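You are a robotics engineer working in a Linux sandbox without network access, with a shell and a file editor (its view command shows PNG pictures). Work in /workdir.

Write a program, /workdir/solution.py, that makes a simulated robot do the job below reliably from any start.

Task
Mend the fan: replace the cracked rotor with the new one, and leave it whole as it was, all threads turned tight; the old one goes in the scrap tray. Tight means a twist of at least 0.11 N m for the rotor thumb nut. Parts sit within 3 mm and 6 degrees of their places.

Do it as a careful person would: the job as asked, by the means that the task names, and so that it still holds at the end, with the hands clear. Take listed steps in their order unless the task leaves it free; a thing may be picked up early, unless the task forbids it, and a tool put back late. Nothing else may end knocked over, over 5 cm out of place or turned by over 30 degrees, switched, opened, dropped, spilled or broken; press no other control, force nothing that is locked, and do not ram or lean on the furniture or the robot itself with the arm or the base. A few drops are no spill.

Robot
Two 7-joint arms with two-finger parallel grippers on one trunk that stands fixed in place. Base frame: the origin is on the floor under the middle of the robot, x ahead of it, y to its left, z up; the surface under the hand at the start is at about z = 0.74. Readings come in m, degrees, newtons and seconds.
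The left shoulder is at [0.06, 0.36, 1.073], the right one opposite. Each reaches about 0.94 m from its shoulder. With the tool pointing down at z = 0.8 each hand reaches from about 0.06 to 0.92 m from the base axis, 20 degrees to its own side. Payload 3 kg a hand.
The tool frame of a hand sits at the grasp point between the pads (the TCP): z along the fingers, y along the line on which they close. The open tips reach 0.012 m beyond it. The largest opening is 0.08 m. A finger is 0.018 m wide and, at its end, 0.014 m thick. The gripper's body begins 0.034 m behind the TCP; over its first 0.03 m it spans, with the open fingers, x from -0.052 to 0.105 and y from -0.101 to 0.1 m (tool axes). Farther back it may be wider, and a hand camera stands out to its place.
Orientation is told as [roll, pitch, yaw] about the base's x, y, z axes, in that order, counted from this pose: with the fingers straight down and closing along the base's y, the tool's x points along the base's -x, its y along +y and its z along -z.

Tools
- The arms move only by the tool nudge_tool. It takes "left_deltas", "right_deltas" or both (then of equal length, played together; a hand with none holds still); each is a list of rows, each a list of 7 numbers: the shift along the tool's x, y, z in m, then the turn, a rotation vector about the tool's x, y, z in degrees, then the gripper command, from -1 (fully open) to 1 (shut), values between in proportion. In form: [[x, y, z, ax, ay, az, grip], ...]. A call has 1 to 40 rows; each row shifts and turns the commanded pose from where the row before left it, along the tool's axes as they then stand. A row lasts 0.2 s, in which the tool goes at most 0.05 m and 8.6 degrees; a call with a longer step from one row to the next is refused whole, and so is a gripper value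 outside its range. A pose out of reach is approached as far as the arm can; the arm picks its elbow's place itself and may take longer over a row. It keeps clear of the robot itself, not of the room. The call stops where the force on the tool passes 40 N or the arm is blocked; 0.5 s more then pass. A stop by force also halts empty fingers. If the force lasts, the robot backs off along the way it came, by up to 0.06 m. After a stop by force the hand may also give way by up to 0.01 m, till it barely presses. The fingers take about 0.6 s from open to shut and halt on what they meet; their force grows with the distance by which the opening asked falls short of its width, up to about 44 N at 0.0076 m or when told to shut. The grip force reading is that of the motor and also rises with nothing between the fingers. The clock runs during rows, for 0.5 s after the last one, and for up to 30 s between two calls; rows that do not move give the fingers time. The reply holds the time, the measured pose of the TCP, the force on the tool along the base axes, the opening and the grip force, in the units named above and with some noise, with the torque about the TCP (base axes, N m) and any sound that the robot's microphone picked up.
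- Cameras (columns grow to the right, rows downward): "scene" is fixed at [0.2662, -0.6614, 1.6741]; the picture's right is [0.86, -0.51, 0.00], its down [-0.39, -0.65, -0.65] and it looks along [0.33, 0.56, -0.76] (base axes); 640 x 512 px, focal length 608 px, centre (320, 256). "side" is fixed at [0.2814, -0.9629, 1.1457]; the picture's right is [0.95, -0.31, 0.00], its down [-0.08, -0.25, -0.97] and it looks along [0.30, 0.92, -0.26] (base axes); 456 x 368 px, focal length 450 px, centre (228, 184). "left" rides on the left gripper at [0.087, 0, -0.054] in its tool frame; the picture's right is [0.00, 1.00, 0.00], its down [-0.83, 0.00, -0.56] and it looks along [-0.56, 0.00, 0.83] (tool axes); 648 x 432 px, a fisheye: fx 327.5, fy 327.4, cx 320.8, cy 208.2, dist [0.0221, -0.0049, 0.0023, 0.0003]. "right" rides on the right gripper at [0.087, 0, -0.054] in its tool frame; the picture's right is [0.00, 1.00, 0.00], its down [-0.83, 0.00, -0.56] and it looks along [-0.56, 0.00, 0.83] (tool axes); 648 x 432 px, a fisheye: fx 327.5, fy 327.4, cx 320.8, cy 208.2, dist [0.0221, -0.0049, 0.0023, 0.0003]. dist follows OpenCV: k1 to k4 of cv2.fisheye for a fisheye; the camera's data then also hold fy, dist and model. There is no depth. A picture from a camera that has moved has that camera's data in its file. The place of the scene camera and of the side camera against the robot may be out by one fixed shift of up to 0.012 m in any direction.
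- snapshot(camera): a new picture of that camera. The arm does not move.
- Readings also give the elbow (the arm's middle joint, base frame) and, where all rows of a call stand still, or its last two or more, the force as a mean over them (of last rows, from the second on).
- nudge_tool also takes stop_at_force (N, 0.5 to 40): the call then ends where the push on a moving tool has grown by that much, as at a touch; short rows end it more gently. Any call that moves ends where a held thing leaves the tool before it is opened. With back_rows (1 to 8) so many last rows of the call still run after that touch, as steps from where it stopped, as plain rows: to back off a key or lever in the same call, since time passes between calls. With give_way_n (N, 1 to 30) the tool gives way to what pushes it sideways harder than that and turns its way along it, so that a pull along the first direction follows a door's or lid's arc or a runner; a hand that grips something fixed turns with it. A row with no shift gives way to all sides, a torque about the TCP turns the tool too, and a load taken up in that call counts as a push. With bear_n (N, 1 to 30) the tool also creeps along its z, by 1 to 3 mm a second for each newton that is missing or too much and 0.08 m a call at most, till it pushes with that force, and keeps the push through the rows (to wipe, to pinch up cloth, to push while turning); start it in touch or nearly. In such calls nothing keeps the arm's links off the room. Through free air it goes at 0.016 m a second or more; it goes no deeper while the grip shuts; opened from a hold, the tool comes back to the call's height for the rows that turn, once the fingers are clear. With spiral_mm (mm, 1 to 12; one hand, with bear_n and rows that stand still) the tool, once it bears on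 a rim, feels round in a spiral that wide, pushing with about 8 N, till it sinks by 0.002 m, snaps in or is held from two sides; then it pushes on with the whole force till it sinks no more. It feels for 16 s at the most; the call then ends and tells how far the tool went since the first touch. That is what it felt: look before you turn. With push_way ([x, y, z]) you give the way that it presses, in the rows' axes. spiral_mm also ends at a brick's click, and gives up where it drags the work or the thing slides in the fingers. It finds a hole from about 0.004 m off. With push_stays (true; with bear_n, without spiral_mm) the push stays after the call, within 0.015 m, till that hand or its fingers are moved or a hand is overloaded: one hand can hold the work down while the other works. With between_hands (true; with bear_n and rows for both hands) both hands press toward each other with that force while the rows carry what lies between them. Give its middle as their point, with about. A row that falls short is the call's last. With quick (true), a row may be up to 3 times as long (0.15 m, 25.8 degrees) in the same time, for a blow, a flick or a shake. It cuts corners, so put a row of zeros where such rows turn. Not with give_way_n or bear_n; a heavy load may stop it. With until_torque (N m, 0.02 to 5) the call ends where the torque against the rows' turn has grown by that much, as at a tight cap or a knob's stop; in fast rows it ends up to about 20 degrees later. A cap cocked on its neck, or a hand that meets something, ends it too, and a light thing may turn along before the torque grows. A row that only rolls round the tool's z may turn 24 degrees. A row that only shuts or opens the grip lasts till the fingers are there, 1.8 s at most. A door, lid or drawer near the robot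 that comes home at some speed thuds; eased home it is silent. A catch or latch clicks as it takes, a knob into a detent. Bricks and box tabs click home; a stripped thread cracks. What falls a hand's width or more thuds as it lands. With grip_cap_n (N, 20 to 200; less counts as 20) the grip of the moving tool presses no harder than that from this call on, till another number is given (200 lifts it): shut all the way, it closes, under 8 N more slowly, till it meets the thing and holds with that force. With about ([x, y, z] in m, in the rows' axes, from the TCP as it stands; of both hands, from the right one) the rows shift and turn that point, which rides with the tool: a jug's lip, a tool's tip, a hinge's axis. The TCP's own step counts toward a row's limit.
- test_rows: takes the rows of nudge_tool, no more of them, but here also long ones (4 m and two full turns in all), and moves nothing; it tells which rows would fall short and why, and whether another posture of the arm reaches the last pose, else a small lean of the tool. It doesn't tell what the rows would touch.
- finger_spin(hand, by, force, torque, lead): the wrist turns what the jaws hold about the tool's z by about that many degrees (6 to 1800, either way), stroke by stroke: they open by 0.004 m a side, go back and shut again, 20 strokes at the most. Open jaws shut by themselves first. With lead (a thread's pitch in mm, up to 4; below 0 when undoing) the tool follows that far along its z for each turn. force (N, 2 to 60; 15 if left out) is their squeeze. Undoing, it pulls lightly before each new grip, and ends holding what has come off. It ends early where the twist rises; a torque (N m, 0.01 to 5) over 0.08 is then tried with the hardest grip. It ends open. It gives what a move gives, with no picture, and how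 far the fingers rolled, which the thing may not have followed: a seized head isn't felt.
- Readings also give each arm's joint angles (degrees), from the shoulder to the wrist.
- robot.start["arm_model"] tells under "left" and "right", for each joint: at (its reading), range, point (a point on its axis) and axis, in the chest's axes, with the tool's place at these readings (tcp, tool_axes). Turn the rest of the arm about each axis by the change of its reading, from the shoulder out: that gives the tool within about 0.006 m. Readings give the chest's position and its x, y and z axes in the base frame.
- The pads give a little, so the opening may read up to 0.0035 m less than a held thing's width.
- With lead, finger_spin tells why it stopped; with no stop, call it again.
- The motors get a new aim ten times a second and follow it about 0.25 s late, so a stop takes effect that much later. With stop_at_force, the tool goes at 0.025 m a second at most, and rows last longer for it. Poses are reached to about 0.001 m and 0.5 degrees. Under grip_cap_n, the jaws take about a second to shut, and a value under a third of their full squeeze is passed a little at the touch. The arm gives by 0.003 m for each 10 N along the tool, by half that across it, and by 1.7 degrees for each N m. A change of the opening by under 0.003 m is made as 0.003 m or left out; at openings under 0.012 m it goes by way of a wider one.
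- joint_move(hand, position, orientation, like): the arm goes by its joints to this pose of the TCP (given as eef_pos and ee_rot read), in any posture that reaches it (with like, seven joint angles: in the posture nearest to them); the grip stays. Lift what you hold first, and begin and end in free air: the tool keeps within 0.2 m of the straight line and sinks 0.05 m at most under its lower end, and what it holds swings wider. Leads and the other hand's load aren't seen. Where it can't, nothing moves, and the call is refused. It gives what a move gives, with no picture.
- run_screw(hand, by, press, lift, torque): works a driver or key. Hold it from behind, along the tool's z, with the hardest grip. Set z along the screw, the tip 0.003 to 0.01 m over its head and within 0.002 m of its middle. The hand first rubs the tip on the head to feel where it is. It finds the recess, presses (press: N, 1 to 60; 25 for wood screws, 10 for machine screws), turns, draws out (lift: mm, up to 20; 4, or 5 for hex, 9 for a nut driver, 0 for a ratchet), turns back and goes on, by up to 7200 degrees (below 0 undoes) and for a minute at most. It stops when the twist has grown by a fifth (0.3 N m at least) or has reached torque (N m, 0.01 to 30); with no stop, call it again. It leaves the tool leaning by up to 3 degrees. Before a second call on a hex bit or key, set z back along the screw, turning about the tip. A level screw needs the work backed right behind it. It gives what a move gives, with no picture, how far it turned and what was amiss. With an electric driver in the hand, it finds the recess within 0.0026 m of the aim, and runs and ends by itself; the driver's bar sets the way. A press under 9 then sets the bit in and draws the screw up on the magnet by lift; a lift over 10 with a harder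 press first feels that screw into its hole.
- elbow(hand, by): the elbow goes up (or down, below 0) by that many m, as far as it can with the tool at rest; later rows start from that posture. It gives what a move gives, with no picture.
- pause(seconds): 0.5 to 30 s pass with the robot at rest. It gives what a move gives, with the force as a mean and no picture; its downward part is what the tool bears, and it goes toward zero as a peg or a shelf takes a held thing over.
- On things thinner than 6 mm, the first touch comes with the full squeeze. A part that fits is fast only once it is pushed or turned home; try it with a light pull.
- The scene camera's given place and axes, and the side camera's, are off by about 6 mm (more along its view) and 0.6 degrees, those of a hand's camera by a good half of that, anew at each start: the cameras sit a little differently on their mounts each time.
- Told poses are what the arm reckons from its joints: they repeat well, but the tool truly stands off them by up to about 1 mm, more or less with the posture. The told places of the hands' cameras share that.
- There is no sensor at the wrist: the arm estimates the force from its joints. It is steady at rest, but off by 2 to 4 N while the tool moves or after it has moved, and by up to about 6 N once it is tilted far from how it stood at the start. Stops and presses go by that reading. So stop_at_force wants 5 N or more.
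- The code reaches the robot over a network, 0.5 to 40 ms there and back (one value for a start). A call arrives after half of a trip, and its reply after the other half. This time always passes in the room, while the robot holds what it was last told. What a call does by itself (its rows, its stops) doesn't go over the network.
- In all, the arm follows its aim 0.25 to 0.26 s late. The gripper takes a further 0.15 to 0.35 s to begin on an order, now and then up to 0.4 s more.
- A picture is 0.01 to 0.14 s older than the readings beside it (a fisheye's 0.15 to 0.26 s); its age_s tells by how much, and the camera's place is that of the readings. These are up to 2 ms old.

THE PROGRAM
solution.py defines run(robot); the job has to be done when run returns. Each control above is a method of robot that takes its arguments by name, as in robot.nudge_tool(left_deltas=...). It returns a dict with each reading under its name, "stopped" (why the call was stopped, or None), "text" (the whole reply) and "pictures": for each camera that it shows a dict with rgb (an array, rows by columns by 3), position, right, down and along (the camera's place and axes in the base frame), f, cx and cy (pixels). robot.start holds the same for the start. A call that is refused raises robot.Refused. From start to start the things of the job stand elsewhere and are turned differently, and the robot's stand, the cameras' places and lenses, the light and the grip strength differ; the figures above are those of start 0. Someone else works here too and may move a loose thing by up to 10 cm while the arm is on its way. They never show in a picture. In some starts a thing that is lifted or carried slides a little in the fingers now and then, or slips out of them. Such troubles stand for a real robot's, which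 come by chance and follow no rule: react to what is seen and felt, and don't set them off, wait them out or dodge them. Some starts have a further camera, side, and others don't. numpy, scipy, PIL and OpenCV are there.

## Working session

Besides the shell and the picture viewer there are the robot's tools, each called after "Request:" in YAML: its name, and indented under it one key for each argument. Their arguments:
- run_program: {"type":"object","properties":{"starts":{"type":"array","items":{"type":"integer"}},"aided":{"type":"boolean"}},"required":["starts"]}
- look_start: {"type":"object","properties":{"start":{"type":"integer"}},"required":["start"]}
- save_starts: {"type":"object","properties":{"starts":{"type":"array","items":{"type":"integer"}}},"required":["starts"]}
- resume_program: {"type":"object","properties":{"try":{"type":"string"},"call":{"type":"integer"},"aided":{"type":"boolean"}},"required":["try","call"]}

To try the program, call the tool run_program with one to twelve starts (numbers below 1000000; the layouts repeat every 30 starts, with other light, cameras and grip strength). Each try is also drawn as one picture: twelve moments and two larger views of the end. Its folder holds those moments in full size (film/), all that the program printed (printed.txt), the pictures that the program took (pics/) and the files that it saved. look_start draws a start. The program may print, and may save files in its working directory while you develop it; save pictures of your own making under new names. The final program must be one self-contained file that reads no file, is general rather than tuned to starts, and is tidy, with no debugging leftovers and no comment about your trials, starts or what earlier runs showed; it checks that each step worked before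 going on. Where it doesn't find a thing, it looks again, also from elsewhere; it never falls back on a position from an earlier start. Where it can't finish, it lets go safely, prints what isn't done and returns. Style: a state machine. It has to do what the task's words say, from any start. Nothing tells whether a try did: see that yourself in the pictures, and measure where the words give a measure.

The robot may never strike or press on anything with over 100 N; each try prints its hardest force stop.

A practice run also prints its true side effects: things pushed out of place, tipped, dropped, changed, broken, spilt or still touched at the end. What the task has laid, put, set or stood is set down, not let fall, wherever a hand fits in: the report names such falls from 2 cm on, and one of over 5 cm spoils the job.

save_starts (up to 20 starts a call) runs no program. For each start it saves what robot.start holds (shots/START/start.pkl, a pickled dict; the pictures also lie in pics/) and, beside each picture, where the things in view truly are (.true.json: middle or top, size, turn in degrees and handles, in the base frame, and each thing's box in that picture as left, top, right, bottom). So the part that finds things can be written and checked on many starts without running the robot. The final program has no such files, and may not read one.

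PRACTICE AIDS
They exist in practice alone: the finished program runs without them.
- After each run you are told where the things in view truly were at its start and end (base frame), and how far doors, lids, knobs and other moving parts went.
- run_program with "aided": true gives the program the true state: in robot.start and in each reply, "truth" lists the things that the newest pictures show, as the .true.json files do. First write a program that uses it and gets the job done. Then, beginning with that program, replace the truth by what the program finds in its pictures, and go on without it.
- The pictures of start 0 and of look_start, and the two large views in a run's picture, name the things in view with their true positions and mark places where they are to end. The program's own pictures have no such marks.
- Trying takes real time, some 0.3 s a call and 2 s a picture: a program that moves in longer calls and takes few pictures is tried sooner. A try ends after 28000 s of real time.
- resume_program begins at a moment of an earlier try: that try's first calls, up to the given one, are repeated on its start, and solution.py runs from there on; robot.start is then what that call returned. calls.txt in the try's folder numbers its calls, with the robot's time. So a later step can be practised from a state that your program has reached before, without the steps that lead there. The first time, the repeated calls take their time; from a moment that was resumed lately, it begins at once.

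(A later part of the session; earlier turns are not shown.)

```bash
                    thing.pose = thing.pose or next(iter(self.anywhere(view, thing)), None)
        for hand in self.hands:
            self.calibrate(hand)
        for thing in (self.new, self.tray):
            thing.hand = self.hands[0]
            if not thing.pose:
                self.locate(thing)
            thing.hand = min(self.hands, key=lambda hand: gap(hand.shoulder, thing.pose.p))
            self.bench.account_for(thing)
        self.old.hand = self.tray.hand
        self.guard.hand = self.nut.hand = self.other(self.tray.hand)

    def remove(self, part):
        if part.seated:
            self.in_work = part
            self.take_off(part)
            self.put_aside(part.hand)
            self.free_hands()

    def pull_clips(self):
        for clip in self.clips:
            self.remove(clip)

    def lift_guard(self):
        self.remove(self.guard)

    def undo_nut(self):
        self.remove(self.nut)

    def scrap_rotor(self):
        hand, tray = self.old.hand, self.tray
        self.locate(tray)
        self.in_work = self.old
        self.take(self.old)
        for _ in range(3):
            before = tray.pose
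            tray.pose = self.nearby(self.look(hand, upright(before.p, TABLE + 0.22)), tray, before) or before
            if tray.pose is not before and gap(tray.pose.p, before.p) < 0.01:
                break
        else:
            raise Trouble("the scrap tray can't be measured")
        self.travel(hand, self.hover(hand, upright(tray.pose.p, TABLE + self.old.grasp)))
        self.regard(hand)
        if not self.set_down(hand, TABLE + TRAY_FLOOR) or not self.rotor_is_scrapped():
            raise Trouble("the cracked rotor doesn't lie in the tray")

    def rotor_is_scrapped(self):
        self.locate(self.tray)
        floor = upright(self.tray.pose.p, TABLE + TRAY_FLOOR, self.old.pose.yaw)
        pose = self.nearby(self.look(self.tray.hand), self.old, floor)
        self.old.pose = pose or self.old.pose
        return pose is not None and np.abs(self.tray.pose.inverse().place(pose.p)[:2]).max() < 0.03

    def fit_rotor(self):
        hand = self.new.hand
        self.in_work = self.new
        self.take(self.new)
        self.offer(hand)
        self.leave_on_fan(hand)
        self.check_seat(self.look(hand), self.new)

    def fit_nut(self):
        hand = self.nut.hand
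        self.in_work = self.nut
        self.take(self.nut)
        self.offer(hand, rest=0.0095)
        height = self.nut.entry
        for _ in range(7):
            stopped = "rose to the torque" in self.spin_nut(hand, 720, torque=0.16)
            before, height = height, self.centre_on_nut(hand)
            if stopped and height < 0.002:
                return
            if height > before - 0.0003 and height > 0.002:
                break
        raise Trouble("the thumb nut doesn't run down its thread")

    def tighten_nut(self):
        """Turns the nut on till it drags the whole fan round on the table, which takes more twist than is asked."""
        hand = self.nut.hand
        if gap(hand.pose.p, self.nut.pose.p) > 0.005 or hand.pose.p[2] > self.nut.pose.p[2] + 0.03:
            self.see_fan(hand)
            if not self.straddle(hand, self.nut, self.nut.pose.raised(self.nut.grasp)):
                raise Trouble("the thumb nut can't be gripped")
        for _ in range(4):
            self.centre_on_nut(hand)
            start = self.nut.pose.raised(self.nut.grasp)
            hand.settle(start * upright((0, 0), 0, 16))
            hand.jaws(0)
            self.fan_stays(self.look(hand))
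            yaw = self.fan.pose.yaw
            for _ in range(10):
                hand.move(hand.pose * upright((0, 0), 0, -4))
                if self.fan_stays(self.look(hand)) and wrap(yaw - self.fan.pose.yaw) > 1:
                    self.withdraw(hand)
                    return
            hand.let_go()
        raise Trouble("the thumb nut doesn't get tight")

    def fit_guard(self):
        hand = self.guard.hand
        self.in_work = self.guard
        self.take(self.guard)
        self.offer(hand)
        self.leave_on_fan(hand)
        self.check_seat(self.look(hand), self.guard)

    def fit_clips(self):
        for clip in self.clips:
            if clip not in self.snapped:
                self.fit_clip(clip, clip.hand, self.other(clip.hand))
                self.snapped.append(clip)

    def fit_clip(self, clip, hand, holder):
        self.in_work = clip
        self.take(clip)
        self.travel(hand, self.beside_pin(clip))
        if holder.opening:
            self.steady(holder)
        hand.sounds.clear()
        self.offer(hand)
        for _ in range(24):
            if "snap" not in hand.sounds and hand.push < 36:
                hand.rise(-0.0015)
        self.leave_on_fan(hand)
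        view = self.look(hand)
        hand.move(self.beside_pin(clip))
        self.withdraw(holder)
        if "snap" not in hand.sounds:
            raise Trouble(f"the {clip.name} hasn't snapped home")
        self.check_seat(view, clip)

    def check_seat(self, view, part):
        seat = self.fan.pose * part.seat
        swing = (1, 1, 5) if part.period else (0, 0, 0)
        pose, support = fit(part.shape, seat if not part.period else part.pose, [view], (0.001, 0.001, 0.002), swing)
        off = seat.inverse() * pose
        if support < part.least or np.linalg.norm(off.p) > 0.003 or off.tilt > 3 or (part is self.guard and abs(off.yaw) > 2):
            raise Trouble(f"the {part.name} doesn't sit right")
        part.pose = pose if part is self.new else seat

    def check(self):
        view = self.see_fan(self.guard.hand)
        for part in (self.guard, *self.clips):
            self.check_seat(view, part)
        if not self.rotor_is_scrapped():
            self.todo.insert(0, State.SCRAP_ROTOR)
            raise Trouble("the cracked rotor is no longer in the tray")

    def free_hands(self):
        """Sets down what the hands carry and lets go of what they hold."""
        for hand in sorted(self.hands, key=lambda hand: hand.load is None):
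            if hand.lost_load:
                hand.load.pose = upright(hand.pose.p, TABLE, (hand.pose * hand.held).yaw)
                hand.load = None
                hand.jaws(0.05)
            elif hand.load:
                self.carry_off(hand)
            elif not hand.opening:
                self.withdraw(hand)

    def carry_off(self, hand):
        if gap(hand.pose.p, self.fan.pose.p) < self.fan.radius:
            hand.move(hand.pose.at_height(max(hand.pose.p[2], RIM + 0.045 + hand.depth(hand.pose))), 0.004)
            if hand.load in self.clips:
                hand.move(self.beside_pin(hand.load))
        self.put_aside(hand)

    def recover(self):
        for hand in self.hands:
            hand.call("pause", seconds=0.5)
        part = self.in_work
        near_fan = part and gap(part.hand.pose.p, self.fan.pose.p) < self.fan.radius + 0.03
        self.free_hands()
        for hand in self.hands:
            if hand.pose.p[2] < RIM + 0.07:
                hand.rise(0.05)
        if part and not ((part.seated or near_fan) and self.find_on_fan(part)):
            self.make_ready(part)

    def finish(self):
        for step in (self.free_hands, *(partial(self.park, hand) for hand in self.hands)):
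            try:
                step()
            except Trouble as trouble:
                print(f"Trouble trying to {State.FINISH.value}: {trouble}.")
        if self.todo:
            print("Not done: " + "; ".join(state.value for state in self.todo) + ".")
        else:
            print("The fan is mended.")


def run(robot):
    Job(robot).run()
EOF
python - <<'EOF'
s=open('/workdir/src/p0_head.py').read()
s=s.replace("from dataclasses import dataclass\nfrom enum import Enum, auto\nfrom functools import cached_property\n","from collections import Counter\nfrom dataclasses import dataclass, replace\nfrom enum import Enum\nfrom functools import partial\n")
open('/workdir/src/p0_head.py','w').write(s)
s=open('/workdir/src/p2_parts.py').read()
a=s.index("def make_clip"); b=s.index("def make_nut")
s=s[:a]+'''def make_clip(hand):
    return Part(f"{hand.name} clip", [drum("red", 0.00873, 0, 0.02, 0.0024, 0.0011)], [(0, 0, 0.012, 0, 0.02)],
                grasp=0.016, width=0.017, seat=upright((0, hand.side * PIN), 0.004, -90 * hand.side), entry=0.012,
                hand=hand)


'''+s[b:]
open('/workdir/src/p2_parts.py','w').write(s)
s=open('/workdir/dev/h.py').read()
s=s.replace("make_clip('clip',1)","mk(1)").replace("(make_clip('',1),make_clip('',-1))","(mk(1),mk(-1))").replace("PARTS={","import types\ndef mk(side): return make_clip(types.SimpleNamespace(name='',side=side))\nPARTS={")
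open('/workdir/dev/h.py','w').write(s)
EOF
cat > dev/log.py <<'EOF'

import json as _json, time as _time, traceback as _tb, builtins as _bi
class _Log:
    def __init__(s,r):
        s.r=r; s.start={k:v for k,v in r.start.items() if k!='truth'}; s.Refused=r.Refused; s.n=0; s.f=open('log.txt','w'); s.j=open('log.jsonl','w'); s.stack=[]; s.T={}; s.clips=[]; s.t=0; s.pics=0; s.dump('start',{},r.start)
    def dump(s,name,a,rep):
        d={k:v for k,v in rep.items() if k not in('pictures','text','arm_model')}; d.update(n=s.n,call=name,args=a,tag='snap '+'/'.join(s.stack))
        s.j.write(_json.dumps(d,default=lambda o:np.asarray(o).tolist())+'\n'); s.j.flush(); s.t=rep.get('time_s',s.t)
        for t in rep.get('truth') or []: s.T[t['name']]=t
        s.clips=[t for t in rep.get('truth') or [] if t['name']=='guard clip'] or s.clips
    def say(s,*a): _bi.print(*a,file=s.f); s.f.flush()
    def __getattr__(s,name):
        def call(**k):
            s.n+=1
            hs=[h for h in('left','right') if h+'_deltas' in k or k.get('hand')==h]
            a={x:(v if not x.endswith('deltas') else (len(v),np.round(np.sum(v,0)[:6],4).tolist(),round(v[-1][6],2))) for x,v in k.items()}
            s.pics+=name=='snapshot'
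            s.say('>',s.n,name[:5],*[f'{x[:5]}={v}' for x,v in a.items()],f'pic{s.pics}' if name=='snapshot' else '')
            rep=getattr(s.r,name)(**k)
            s.dump(name,a,rep)
            if name!='snapshot':
                for h in hs:
                    if h+'_eef_pos' in rep: s.say('>   t',rep['time_s'],h[0],rep[h+'_eef_pos'],rep[h+'_ee_rot'],'F',rep[h+'_wrist_force'],'Mz',rep[h+'_moment'][2],'w',rep[h+'_gripper_width'],'j7',rep[h+'_joint angles'][6])
                for l in rep['text'].split('\n'):
                    if not l.startswith(('left_','right_','chest','time_s','left joints','right joints','stops so','truth')): s.say('!',s.n,l[:230])
            return {k:v for k,v in rep.items() if k!='truth'}
        return call
def _true(part):
    name={'fan':'table fan','guard':'fan guard','thumb nut':'rotor thumb nut','scrap tray':'tfan scrap'}.get(part.name,part.name)
    t=min(_LOG.clips,key=lambda t:gap(t['centre'],part.pose.p),default=None) if 'clip' in name else _LOG.T.get(name)
    if t is None: return None
    c=np.array(t.get('centre',t.get('top')),float)
    if name.endswith(' rotor'): a=math.radians(t['yaw']); c[:2]-=0.0065*np.array([math.cos(a),math.sin(a)])
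    return c,(RIM if name=='table fan' else t.get('foot_top_z',[TABLE])[0]),t.get('yaw',0)+90,t.get('tilt',0)
def _s(o):
    if isinstance(o,Pose): return f'({o.p[0]:.4f} {o.p[1]:.4f} {o.p[2]:.4f} y{o.yaw:.1f} t{o.tilt:.1f})'
    if isinstance(o,(Part,Hand)): return o.name
    if isinstance(o,View): return 'view'
    if isinstance(o,(tuple,list)): return '['+' '.join(map(_s,o))+']'
    if isinstance(o,(float,np.floating)): return f'{o:.4f}'
    return str(o)[-60:].replace('\n','|')
def _err(part,pose=None):
    pose=pose or part.pose
    if pose is None: return ''
    t=_true(part) if part.pose else None
    if t is None: return _s(pose)
    c,z,yaw,tilt=t; m=pose.place(part.middle)
    return f'{_s(pose)} err {(m[0]-c[0])*1e3:.1f} {(m[1]-c[1])*1e3:.1f} {(pose.p[2]-z)*1e3:.1f}'+(f' y{wrap(pose.yaw-yaw,part.period):.1f}' if part.period else '')+(f' truetilt {tilt}' if tilt else '')
_SUP=[]
def _wrapf(name):
    f=globals()[name]
    def g(*a,**k):
        r=f(*a,**k); _SUP.append(r[1]); return r
    globals()[name]=g
_wrapf('fit')
def _wrap(cls,name):
    f=getattr(cls,name)
    def g(self,*a,**k):
        leaf=name in _LEAF; ind=' '*len(_LOG.stack); n0=len(_SUP)
        if not leaf: _LOG.say(f'#{ind}{name}',*map(_s,a),f'[call {_LOG.n} t {_LOG.t}]')
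        _LOG.stack.append(name)
        try: r=f(self,*a,**k)
        except Trouble as e: _LOG.say(f'#{ind}{name} TROUBLE {e}',f'sup {max(_SUP[n0:]):.2f}' if leaf and _SUP[n0:] else ''); raise
        finally: _LOG.stack.pop()
        x=''; parts=[p for p in a if isinstance(p,Part)]
        if name in('confirm','examine','find_on_fan','check_seat'): x=_err(parts[0])
        if name=='nearby' and r: x=_err(parts[0],r)
        if name in('calibrate','aim'): x=_err(self.fan)
        if name=='calibrate': x+=f' mount {np.round(a[0].camera.mount.p*1e3,1)}'
        if name=='centre_on_nut': x=_err(self.nut)
        if name=='regard': h=a[0]; h.load.pose=h.load.pose; P=h.pose*h.held; keep=h.load.pose; h.load.pose=P; x=f'held {np.round(h.held.p*1e3,1)} y{h.held.yaw:.1f} t{h.held.tilt:.1f} '+_err(h.load); h.load.pose=keep
        if leaf or x or r is not None: _LOG.say(f'#{ind}{name}',*([p.name for p in parts] if leaf else []),'->','' if name in('nearby','regard') and r else _s(r),x,f'sup {max(_SUP[n0:]):.2f}' if _SUP[n0:] else '',f'pic{_LOG.pics}')
        return r
    setattr(cls,name,g)
_LEAF={'confirm','nearby','regard','check_seat','anywhere','choose_grasp','choose_place','lower','centre_on_nut','spin_nut','aim'}
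for _c in(Fitter,Job):
    for _n,_f in list(vars(_c).items()):
        if callable(_f) and not _n.startswith('_') and _n not in('run','other','serves','clearance','cross','park','travel','hover','look','tour','fan_as_it_is','place_fan','fan_stays','viewpoints','may_be','grasps','free_places','over_seat','beside_pin','take'): _wrap(_c,_n)
_run=run
def run(robot):
    global _LOG
    _LOG=_Log(robot); t=_time.process_time()
    try: _run(_LOG)
    except Exception: _LOG.say(_tb.format_exc()); _bi.print('EXC',_tb.format_exc()[-600:])
    _bi.print(f'calls {_LOG.n} pics {_LOG.pics} t {_LOG.t} cpu {_time.process_time()-t:.0f}')
EOF
cat > build.sh <<'EOF'
#!/bin/bash
# usage: build.sh [dev [extra.py]]
cd /workdir; python - "$@" <<'PY'
import glob,sys
s='\n\n'.join(open(f).read() for f in sorted(glob.glob('src/p*.py')))
if len(sys.argv)>1: s+=open('dev/log.py').read()
for f in sys.argv[2:]: s+=open(f).read()
open('solution.py','w').write(s); compile(s,'solution.py','exec'); print(len(s.split('\n')),'lines')
PY
EOF
chmod +x build.sh; ./build.sh dev; python -c "import solution"; python -m pyflakes solution.py 2>&1 | head
```

```text
1497 lines
python3.13: No module named pyflakes
```

Request:
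run_program:
  starts: [17]
  aided: true

```text
start 17: the program ran to its end; ended at 954 s after 501 calls; force stops 0; side effects: none; picture: runs/020_start17/film.png
truly, at the start (base frame, m): new rotor middle [0.498, 0.309, 0.757], turned 79.0 degrees; fan guard middle [0.46, 0.0, 0.912], turned -90.0 degrees; rotor thumb nut middle [0.46, 0.0, 0.904], turned -90.0 degrees; guard clip middle [0.46, 0.118, 0.897], turned -90.0 degrees; guard clip middle [0.46, -0.118, 0.897], turned -90.0 degrees; cracked rotor middle [0.46, -0.006, 0.877], turned -90.0 degrees; tfan scrap top [0.444, -0.275, 0.744], turned -84.0 degrees; leaflet middle [0.747, -0.39, 0.873], turned -83.0 degrees; table fan middle [0.46, 0.0, 0.823], turned -90.0 degrees; scrap tray middle [0.444, -0.275, 0.751], turned -84.0 degrees
truly, at the end (base frame, m): new rotor middle [0.468, 0.003, 0.877], turned 28.0 degrees; fan guard middle [0.463, 0.0, 0.912], turned -93.0 degrees; rotor thumb nut middle [0.462, 0.0, 0.904], turned -83.0 degrees; guard clip middle [0.467, 0.118, 0.897], turned -93.0 degrees; guard clip middle [0.457, -0.118, 0.897], turned -93.0 degrees; cracked rotor middle [0.443, -0.283, 0.761], turned -97.0 degrees; tfan scrap top [0.444, -0.275, 0.744], turned -84.0 degrees; leaflet middle [0.747, -0.39, 0.873], turned -83.0 degrees; scrap tray middle [0.444, -0.275, 0.751], turned -84.0 degrees
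The fan is mended.
calls 501 pics 107 t 954.0 cpu 22
```

```bash
cd /workdir && ls && cat build.sh && wc -l src/*.py dev/log.py && grep -v '^>' runs/020_start17/log.txt | cut -c1-220 | head -250
```

```text
build.sh
dev
dev_old
pics
runs
shots
solution.py
src
start0
#!/bin/bash
# usage: build.sh [dev [extra.py]]
cd /workdir; python - "$@" <<'PY'
import glob,sys
s='\n\n'.join(open(f).read() for f in sorted(glob.glob('src/p*.py')))
if len(sys.argv)>1: s+=open('dev/log.py').read()
for f in sys.argv[2:]: s+=open(f).read()
open('solution.py','w').write(s); compile(s,'solution.py','exec'); print(len(s.split('\n')),'lines')
PY
   20 src/p0_head.py
  283 src/p1_see.py
  167 src/p2_parts.py
  178 src/p3_hand.py
   54 src/p4_bench.py
  454 src/p5_skills.py
  243 src/p6_job.py
   85 dev/log.py
 1484 total
#survey [call 0 t 0.0]
# find_fan [call 0 t 0.0]
#  anywhere fan -> [(0.4641 -0.0029 0.8830 y0.2 t0.0)]  sup 0.40 pic1
# anywhere new rotor -> [(0.4994 0.2986 0.7400 y48.9 t0.0)]  sup 0.76 pic2
# anywhere scrap tray -> []  sup 0.25 pic2
! 10 left hand out of reach, approached as far as the arm can: row 1
# anywhere scrap tray -> []  sup 0.19 pic3
# anywhere scrap tray -> [(0.4433 -0.2760 0.7400 y6.7 t0.0) (0.4425 -0.2763 0.7400 y6.4 t0.0) (0.4432 -0.2751 0.7400 y6.7 t0.0)]  sup 0.76 pic4
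# calibrate right [call 19 t 28.6]
#  see_fan right [call 19 t 28.6]
#   nearby fan ->  (0.4602 -0.0009 0.8830 y0.2 t0.0) err 0.2 -0.9 0.0 y0.2 sup 0.50 pic6
#  see_fan -> view  sup 0.50 pic6
# calibrate -> None (0.4608 -0.0004 0.8830 y0.2 t0.0) err 0.8 -0.4 0.0 y0.2 mount [0.1 0.1 0.4] sup 0.76 pic10
# calibrate left [call 40 t 50.1]
#  see_fan left [call 40 t 50.1]
#   nearby fan ->  (0.4629 -0.0028 0.8830 y0.1 t0.0) err 2.9 -2.8 0.0 y0.1 sup 0.35 pic11
#  see_fan -> view  sup 0.35 pic11
# calibrate -> None (0.4603 -0.0008 0.8830 y0.2 t0.0) err 0.3 -0.8 0.0 y0.2 mount [ 1.7 -1.6 -2.2] sup 0.75 pic15
#pull_clips [call 63 t 76.6]
# remove right clip [call 63 t 76.6]
#  take_off right clip [call 63 t 76.6]
#   steady left [call 63 t 76.6]
#    see_fan left [call 63 t 76.6]
#     nearby fan ->  (0.4604 -0.0010 0.8830 y0.2 t0.0) err 0.4 -1.0 0.0 y0.2 sup 0.49 pic16
#    see_fan -> view  sup 0.49 pic16
#    grasp left guard (0.4604 -0.0010 0.9420 y-89.8 t0.0) [call 67 t 82.2]
#     straddle left guard (0.4604 -0.0010 0.9420 y-89.8 t0.0) [call 67 t 82.2]
#      confirm guard -> True (0.4602 -0.0006 0.8830 y0.1 t0.0) err 0.2 -0.6 0.0 y0.1 sup 0.74 pic17
#      confirm guard -> True (0.4599 -0.0004 0.8830 y0.1 t0.0) err -0.1 -0.4 0.0 y0.1 sup 0.38 pic18
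#     straddle -> True  sup 0.74 pic18
#     confirm guard -> True (0.4601 -0.0004 0.8830 y0.0 t0.0) err 0.1 -0.4 0.0 y0.0 sup 0.34 pic19
#    grasp -> True  sup 0.74 pic19
#   grasp right right clip (0.4608 -0.1190 0.9030 y90.2 t0.0) [call 80 t 99.7]
#    straddle right right clip (0.4608 -0.1190 0.9030 y90.2 t0.0) [call 80 t 99.7]
#     confirm right clip -> True (0.4610 -0.1190 0.8870 y90.2 t0.0) err 1.0 -1.0 0.0 sup 1.00 pic20
#     confirm right clip -> True (0.4609 -0.1188 0.8870 y90.2 t0.0) err 0.9 -0.8 0.0 sup 0.88 pic21
#    straddle -> True  sup 1.00 pic21
#    confirm right clip -> True (0.4614 -0.1191 0.8870 y90.2 t0.0) err 0.4 -1.1 0.0 sup 0.63 pic22
#   grasp -> True  sup 1.00 pic22
! 92 heard: pop
#  put_aside right [call 93 t 113.4]
#   choose_place -> (0.5400 -0.4600 0.7567 y30.4 t0.0)   pic22
#   regard ->  held [ -0.   -0.8 -15.8] y-0.0 t0.0 (0.5403 -0.4605 0.8109 y30.7 t0.4) err 0.3 -1.6 0.9 truetilt 1 sup 0.47 pic23
#   set_down right 0.7400 [call 97 t 117.4]
! 98 stopped in row 19 (right hand): the force on the tool changed by as much as was asked; the commanded pose now lies on the row's line, as far along as the tool got
#    lower -> 0.0006   pic23
#    withdraw right [call 98 t 122.0]
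#   set_down -> True   pic23
#  free_hands [call 101 t 125.3]
#   withdraw left [call 101 t 125.3]
# remove left clip [call 106 t 130.1]
#  take_off left clip [call 106 t 130.1]
#   steady right [call 106 t 130.1]
#    see_fan right [call 106 t 130.1]
#     nearby fan ->  (0.4611 -0.0009 0.8830 y0.3 t0.0) err 1.1 -0.9 0.0 y0.3 sup 0.46 pic24
#    see_fan -> view  sup 0.46 pic24
#    grasp right guard (0.4608 -0.0003 0.9420 y90.1 t0.0) [call 111 t 140.2]
#     straddle right guard (0.4608 -0.0003 0.9420 y90.1 t0.0) [call 111 t 140.2]
#      confirm guard -> True (0.4610 -0.0005 0.8830 y0.2 t0.0) err 1.0 -0.5 0.0 y0.2 sup 0.74 pic25
#      confirm guard -> True (0.4608 -0.0010 0.8830 y0.4 t0.0) err 0.8 -1.0 0.0 y0.4 sup 0.64 pic26
#     straddle -> True  sup 0.74 pic26
#     confirm guard -> True (0.4618 -0.0002 0.8830 y0.5 t0.0) err 0.8 -0.2 0.0 y0.5 sup 0.55 pic27
#    grasp -> True  sup 0.74 pic27
#   grasp left left clip (0.4604 0.1171 0.9030 y-89.7 t0.0) [call 123 t 157.0]
#    straddle left left clip (0.4604 0.1171 0.9030 y-89.7 t0.0) [call 123 t 157.0]
! 125 the left forearm leant on something, up to 4 N
! 127 the left forearm leant on something, up to 5 N
#     confirm left clip -> True (0.4610 0.1176 0.8870 y-89.7 t0.0) err 1.0 -0.4 0.0 sup 0.88 pic28
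! 129 the left forearm leant on something, up to 6 N
#     confirm left clip -> True (0.4613 0.1173 0.8870 y-89.7 t0.0) err 1.3 -0.7 0.0 sup 0.67 pic29
#    straddle -> True  sup 0.88 pic29
#    confirm left clip -> True (0.4618 0.1175 0.8870 y-89.7 t0.0) err 0.8 -0.5 0.0 sup 0.50 pic30
#   grasp -> True  sup 0.88 pic30
! 138 heard: pop
#  put_aside left [call 139 t 177.6]
#   choose_place -> (0.6600 0.1900 0.7563 y-89.9 t0.0)   pic30
! 141 left hand out of reach, approached as far as the arm can: row 1
#   regard ->  held [  0.9   0.2 -15.6] y-0.0 t0.0 (0.6609 0.1884 0.8100 y-89.8 t0.0) err 0.9 -0.6 1.0 sup 0.47 pic31
#   set_down left 0.7400 [call 143 t 181.7]
! 144 stopped in row 19 (left hand): the force on the tool changed by as much as was asked; the commanded pose now lies on the row's line, as far along as the tool got
#    lower -> 0.0004   pic31
#    withdraw left [call 144 t 186.4]
#   set_down -> True   pic31
#  free_hands [call 147 t 189.8]
#   withdraw right [call 147 t 189.8]
#lift_guard [call 152 t 195.2]
# remove guard [call 152 t 195.2]
#  take_off guard [call 152 t 195.2]
#   see_fan left [call 152 t 195.2]
#    nearby fan ->  (0.4626 -0.0002 0.8830 y0.1 t0.0) err 1.6 -0.2 0.0 y0.1 sup 0.42 pic32
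#   see_fan -> view  sup 0.42 pic32
#   grasp left guard (0.4634 0.0006 0.9420 y0.2 t0.0) [call 157 t 204.6]
#    straddle left guard (0.4634 0.0006 0.9420 y0.2 t0.0) [call 157 t 204.6]
#     confirm guard -> True (0.4633 -0.0002 0.8830 y0.2 t0.0) err 1.3 -1.2 0.0 y0.2 sup 0.72 pic33
#     confirm guard -> True (0.4648 -0.0002 0.8830 y0.0 t0.0) err 2.8 -1.2 0.0 y0.0 sup 0.54 pic34
#    straddle -> True  sup 0.72 pic34
#    confirm guard -> True (0.4646 -0.0005 0.8830 y0.0 t0.0) err 2.6 -0.5 0.0 y0.0 sup 0.45 pic35
#   grasp -> True  sup 0.72 pic35
#  put_aside left [call 168 t 216.5]
#   choose_place -> (0.6900 0.4900 0.7988 y-0.3 t0.0)   pic35
! 171 left hand out of reach, approached as far as the arm can: row 1
#   regard ->  held [ -1.5  -0.1 -58.1] y0.4 t0.2 (0.6872 0.4909 0.8100 y0.2 t0.5) err 2.4 -0.0 2.0 y0.2 sup 0.40 pic36
#   set_down left 0.7400 [call 174 t 225.9]
! 175 stopped in row 19 (left hand): the force on the tool changed by as much as was asked; the commanded pose now lies on the row's line, as far along as the tool got
#    lower -> 0.0008   pic36
#    withdraw left [call 175 t 230.9]
#   set_down -> True   pic36
#  free_hands [call 178 t 234.3]
#undo_nut [call 178 t 234.3]
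# remove thumb nut [call 178 t 234.3]
#  take_off thumb nut [call 178 t 234.3]
#   see_fan left [call 178 t 234.3]
! 180 left hand out of reach, approached as far as the arm can: row 1
#    nearby fan ->  (0.4620 -0.0004 0.8830 y0.0 t0.0) err 1.0 -0.4 0.0 y0.0 sup 0.53 pic37
#   see_fan -> view  sup 0.53 pic37
#   straddle left thumb nut (0.4620 -0.0004 0.9105 y0.0 t0.0) [call 182 t 240.4]
#    confirm thumb nut -> True (0.4623 -0.0005 0.8945 y0.0 t0.0) err 1.3 -0.5 0.5 sup 0.93 pic38
#    confirm thumb nut -> True (0.4626 -0.0006 0.8945 y0.0 t0.0) err 1.6 -0.6 0.5 sup 0.83 pic39
#   straddle -> True  sup 0.93 pic39
#   unscrew left [call 188 t 246.8]
! 189 fingers rolled: -720.0
! 189 strokes: 6
#    spin_nut -> .0, 0.0], [0.0, 0.0, 1.0]]|fingers rolled: -720.0|strokes: 6   pic39
#     nearby fan ->  (0.4622 -0.0003 0.8830 y-0.1 t0.0) err 1.2 -0.3 0.0 y-0.1 sup 0.46 pic40
#    centre_on_nut -> 0.0029 (0.4622 -0.0003 0.8974 y-0.1 t0.0) err 1.2 -0.3 0.4 sup 0.82 pic40
! 193 fingers rolled: -720.0
! 193 strokes: 5
#    spin_nut -> .0, 0.0], [0.0, 0.0, 1.0]]|fingers rolled: -720.0|strokes: 5   pic40
#     nearby fan ->  (0.4624 0.0001 0.8830 y0.0 t0.0) err 1.4 0.1 0.0 y0.0 sup 0.44 pic41
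#    centre_on_nut -> 0.0054 (0.4624 0.0001 0.8999 y0.0 t0.0) err 1.4 0.1 0.9 sup 0.75 pic41
! 197 fingers rolled: -720.0
! 197 strokes: 5
! 197 stopped: it has come off its thread and is still held
#    spin_nut -> kes: 5|stopped: it has come off its thread and is still held   pic41
#  put_aside left [call 199 t 447.7]
#   choose_place -> (0.4200 0.4600 0.7560 y0.4 t0.0)   pic41
! 201 left hand out of reach, approached as far as the arm can: row 1
#   regard ->  held [  0.1  -0.  -15.7] y-0.0 t0.0 (0.4197 0.4597 0.8103 y0.7 t0.2) err 0.7 -0.3 0.3 truetilt 1 sup 0.53 pic42
#   set_down left 0.7400 [call 204 t 455.5]
! 205 stopped in row 19 (left hand): the force on the tool changed by as much as was asked; the commanded pose now lies on the row's line, as far along as the tool got
#    lower -> 0.0001   pic42
#    withdraw left [call 205 t 460.0]
#   set_down -> True   pic42
#  free_hands [call 208 t 463.4]
#scrap_rotor [call 208 t 463.4]
# locate scrap tray [call 208 t 463.4]
#  examine scrap tray (0.4433 -0.2760 0.7400 y6.7 t0.0) [call 208 t 463.4]
! 211 left hand out of reach, approached as far as the arm can: row 1
#   nearby scrap tray ->  (0.4423 -0.2752 0.7400 y6.6 t0.0) err -1.7 -0.2 0.0 y0.6 sup 0.62 pic43
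#  examine -> True (0.4423 -0.2752 0.7400 y6.6 t0.0) err -1.7 -0.2 0.0 y0.6 sup 0.62 pic43
# take_off cracked rotor [call 214 t 471.2]
#  see_fan right [call 214 t 471.2]
#   nearby fan ->  (0.4617 -0.0005 0.8830 y0.2 t0.0) err 0.7 -0.5 0.0 y0.2 sup 0.52 pic44
#  see_fan -> view  sup 0.52 pic44
#  grasp right cracked rotor (0.4617 -0.0005 0.8955 y0.2 t0.0) [call 217 t 474.8]
#   straddle right cracked rotor (0.4617 -0.0005 0.8955 y0.2 t0.0) [call 217 t 474.8]
#    confirm cracked rotor -> True (0.4628 -0.0008 0.8600 y0.1 t0.0) err 0.8 -0.3 0.0 y0.1 sup 0.54 pic45
#    confirm cracked rotor -> True (0.4627 -0.0008 0.8600 y0.1 t0.0) err 0.7 -0.3 0.0 y0.1 sup 0.42 pic46
#   straddle -> True  sup 0.54 pic46
#   confirm cracked rotor -> True (0.4624 -0.0009 0.8600 y-0.6 t0.0) err 1.2 -0.4 0.0 y0.4 sup 0.40 pic47
#  grasp -> True  sup 0.54 pic47
# nearby scrap tray ->  (0.4447 -0.2768 0.7400 y6.6 t0.0) err 0.7 -1.8 0.0 y0.6 sup 0.31 pic48
# regard ->  held [ -0.7  -0.4 -36.2] y-3.7 t0.1 (0.4448 -0.2769 0.8096 y-4.0 t0.1) err 1.4 -0.4 0.6 y0.0 sup 0.51 pic49
# set_down right 0.7440 [call 235 t 494.8]
! 236 stopped in row 18 (right hand): the force on the tool changed by as much as was asked; the commanded pose now lies on the row's line, as far along as the tool got
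#  lower -> -0.0001   pic49
#  withdraw right [call 236 t 499.4]
# set_down -> True   pic49
# rotor_is_scrapped [call 239 t 502.8]
#  locate scrap tray [call 239 t 502.8]
#   examine scrap tray (0.4447 -0.2768 0.7400 y6.6 t0.0) [call 239 t 502.8]
#    nearby scrap tray ->  (0.4423 -0.2749 0.7400 y6.8 t0.0) err -1.7 0.1 0.0 y0.8 sup 0.50 pic50
#   examine -> True (0.4423 -0.2749 0.7400 y6.8 t0.0) err -1.7 0.1 0.0 y0.8 sup 0.50 pic50
#  nearby cracked rotor ->  (0.4446 -0.2771 0.7440 y-6.3 t0.0) err 0.8 -0.6 0.0 y0.7 sup 0.65 pic51
# rotor_is_scrapped -> True  sup 0.65 pic51
#fit_rotor [call 244 t 506.3]
# fetch new rotor [call 244 t 506.3]
#  make_ready new rotor [call 244 t 506.3]
#   locate new rotor [call 244 t 506.3]
#    examine new rotor (0.4994 0.2986 0.7400 y48.9 t0.0) [call 244 t 506.3]
#     nearby new rotor ->  (0.4973 0.3016 0.7400 y48.9 t0.0) err 0.6 -1.0 0.0 y-0.1 sup 0.78 pic52
#    examine -> True (0.4973 0.3016 0.7400 y48.9 t0.0) err 0.6 -1.0 0.0 y-0.1 sup 0.78 pic52
#   choose_grasp new rotor -> [left (0.4973 0.3016 0.7755 y48.9 t0.0) 0]   pic52
#  make_ready -> (0.4973 0.3016 0.7755 y48.9 t0.0)  sup 0.78 pic52
#  grasp left new rotor (0.4973 0.3016 0.7755 y48.9 t0.0) [call 248 t 512.1]
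#   straddle left new rotor (0.4973 0.3016 0.7755 y48.9 t0.0) [call 248 t 512.1]
#    confirm new rotor -> True (0.4973 0.3020 0.7400 y48.8 t0.0) err 0.6 -0.6 0.0 y-0.2 sup 0.65 pic53
#    confirm new rotor -> True (0.4973 0.3025 0.7400 y49.2 t0.0) err 0.5 -0.2 0.0 y0.2 sup 0.35 pic54
#   straddle -> True  sup 0.65 pic54
#   confirm new rotor -> True (0.4974 0.3027 0.7400 y49.0 t0.0) err 0.7 0.1 0.0 y-0.0 sup 0.48 pic55
#  grasp -> True  sup 0.65 pic55
# offer left [call 260 t 523.1]
#   regard ->  held [  0.    0.  -35.9] y-0.2 t0.3 (0.4623 0.0003 0.9315 y0.1 t0.0) err 0.9 -0.4 0.5 y0.1 sup 0.50 pic56
#   nearby fan ->  (0.4616 -0.0006 0.8830 y0.4 t0.0) err 0.6 -0.6 0.0 y0.4 sup 0.35 pic56
#  aim -> True (0.4616 -0.0006 0.8830 y0.4 t0.0) err 0.6 -0.6 0.0 y0.4 sup 0.50 pic56
! 266 stopped in row 15 (left hand): the force on the tool changed by as much as was asked; the commanded pose now lies on the row's line, as far along as the tool got
#  lower -> -0.0001   pic56
# leave_on_fan left [call 266 t 533.7]
#  withdraw left [call 266 t 533.7]
# check_seat new rotor -> None (0.4620 -0.0013 0.8595 y0.6 t0.1) err 0.7 -1.0 -0.5 y0.6 sup 0.66 pic57
#fit_nut [call 271 t 538.0]
# fetch thumb nut [call 271 t 538.0]
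#  make_ready thumb nut [call 271 t 538.0]
#   locate thumb nut [call 271 t 538.0]
#    examine thumb nut (0.4199 0.4595 0.7401 y0.7 t0.2) [call 271 t 538.0]
#    examine -> True (0.4202 0.4601 0.7395 y0.7 t0.0) err 1.2 0.1 -0.5 sup 0.94 pic59
#   choose_grasp thumb nut -> [left (0.4202 0.4601 0.7555 y0.7 t0.0) 0]   pic59
#  make_ready -> (0.4202 0.4601 0.7555 y0.7 t0.0)  sup 0.94 pic59
#  grasp left thumb nut (0.4202 0.4601 0.7555 y0.7 t0.0) [call 278 t 546.9]
#   straddle left thumb nut (0.4202 0.4601 0.7555 y0.7 t0.0) [call 278 t 546.9]
#    confirm thumb nut -> True (0.4205 0.4597 0.7395 y0.7 t0.0) err 1.5 -0.3 -0.5 sup 0.95 pic60
#    confirm thumb nut -> True (0.4203 0.4597 0.7395 y0.7 t0.0) err 1.3 -0.3 -0.5 sup 0.75 pic61
#   straddle -> True  sup 0.95 pic61
#   confirm thumb nut -> True (0.4203 0.4598 0.7395 y0.7 t0.0) err 1.3 -0.2 -0.5 sup 0.62 pic62
#  grasp -> True  sup 0.95 pic62
# offer left [call 287 t 557.3]
#   regard ->  held [ -0.4  -0.3 -16.8] y-0.0 t0.0 (0.4629 -0.0006 0.9293 y0.4 t0.1) err 0.9 -0.6 -0.7 sup 0.72 pic63
#   nearby fan ->  (0.4613 -0.0014 0.8830 y-0.0 t0.0) err 0.3 -1.4 0.0 y-0.0 sup 0.29 pic63
#  aim -> True (0.4613 -0.0014 0.8830 y-0.0 t0.0) err 0.3 -1.4 0.0 y-0.0 sup 0.72 pic63
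#  lower -> -0.0029   pic63
! 296 fingers rolled: 720.0
! 296 strokes: 5
# spin_nut -> 1.0, 0.0], [0.0, 0.0, 1.0]]|fingers rolled: 720.0|strokes: 5   pic63
#  nearby fan ->  (0.4613 -0.0013 0.8830 y-0.1 t0.0) err 0.3 -1.3 0.0 y-0.1 sup 0.42 pic64
# centre_on_nut -> 0.0051 (0.4613 -0.0013 0.8996 y-0.1 t0.0) err 0.3 -1.3 0.6 sup 0.48 pic64
! 302 fingers rolled: 720.0
! 302 strokes: 5
# spin_nut -> 1.0, 0.0], [0.0, 0.0, 1.0]]|fingers rolled: 720.0|strokes: 5   pic64
#  nearby fan ->  (0.4612 -0.0012 0.8830 y-0.1 t0.0) err 0.2 -1.2 0.0 y-0.1 sup 0.34 pic65
# centre_on_nut -> 0.0024 (0.4612 -0.0012 0.8969 y-0.1 t0.0) err 0.2 -1.2 -0.1 sup 0.40 pic65
! 307 fingers rolled: 678.0
! 307 strokes: 6
! 307 stopped: the twist at the wrist rose to the torque asked for
# spin_nut -> stopped: the twist at the wrist rose to the torque asked for   pic65
#  nearby fan ->  (0.4612 -0.0011 0.8830 y-0.1 t0.0) err 0.2 -1.1 0.0 y-0.1 sup 0.24 pic66
# centre_on_nut -> -0.0004 (0.4612 -0.0011 0.8941 y-0.1 t0.0) err 0.2 -1.1 0.1 sup 0.47 pic66
#tighten_nut [call 310 t 731.0]
#  nearby fan ->  (0.4619 -0.0008 0.8830 y0.1 t0.0) err 0.9 -0.8 0.0 y0.1 sup 0.44 pic67
# centre_on_nut -> -0.0004 (0.4619 -0.0008 0.8941 y0.1 t0.0) err 0.9 -0.8 0.1 sup 0.72 pic67
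# nearby fan ->  (0.4618 -0.0006 0.8830 y0.2 t0.0) err 0.8 -0.6 0.0 y0.2 sup 0.40 pic68
# nearby fan ->  (0.4620 -0.0010 0.8830 y0.2 t0.0) err 1.0 -1.0 0.0 y0.2 sup 0.32 pic69
# nearby fan ->  (0.4620 -0.0006 0.8830 y0.2 t0.0) err 1.0 -0.6 0.0 y0.2 sup 0.35 pic70
# nearby fan ->  (0.4618 -0.0007 0.8830 y0.1 t0.0) err 0.8 -0.7 0.0 y0.1 sup 0.40 pic71
# nearby fan ->  (0.4618 -0.0007 0.8830 y0.1 t0.0) err 0.8 -0.7 0.0 y0.1 sup 0.38 pic72
# nearby fan ->  (0.4620 -0.0011 0.8830 y0.0 t0.0) err 1.0 -1.1 0.0 y0.0 sup 0.34 pic73
# nearby fan ->  (0.4620 -0.0009 0.8830 y0.0 t0.0) err 1.0 -0.9 0.0 y0.0 sup 0.36 pic74
# nearby fan ->  (0.4618 -0.0004 0.8830 y-2.4 t0.0) err 0.8 -0.4 0.0 y0.6 sup 0.42 pic75
# withdraw left [call 339 t 750.5]
#fit_guard [call 342 t 754.1]
# fetch guard [call 342 t 754.1]
```

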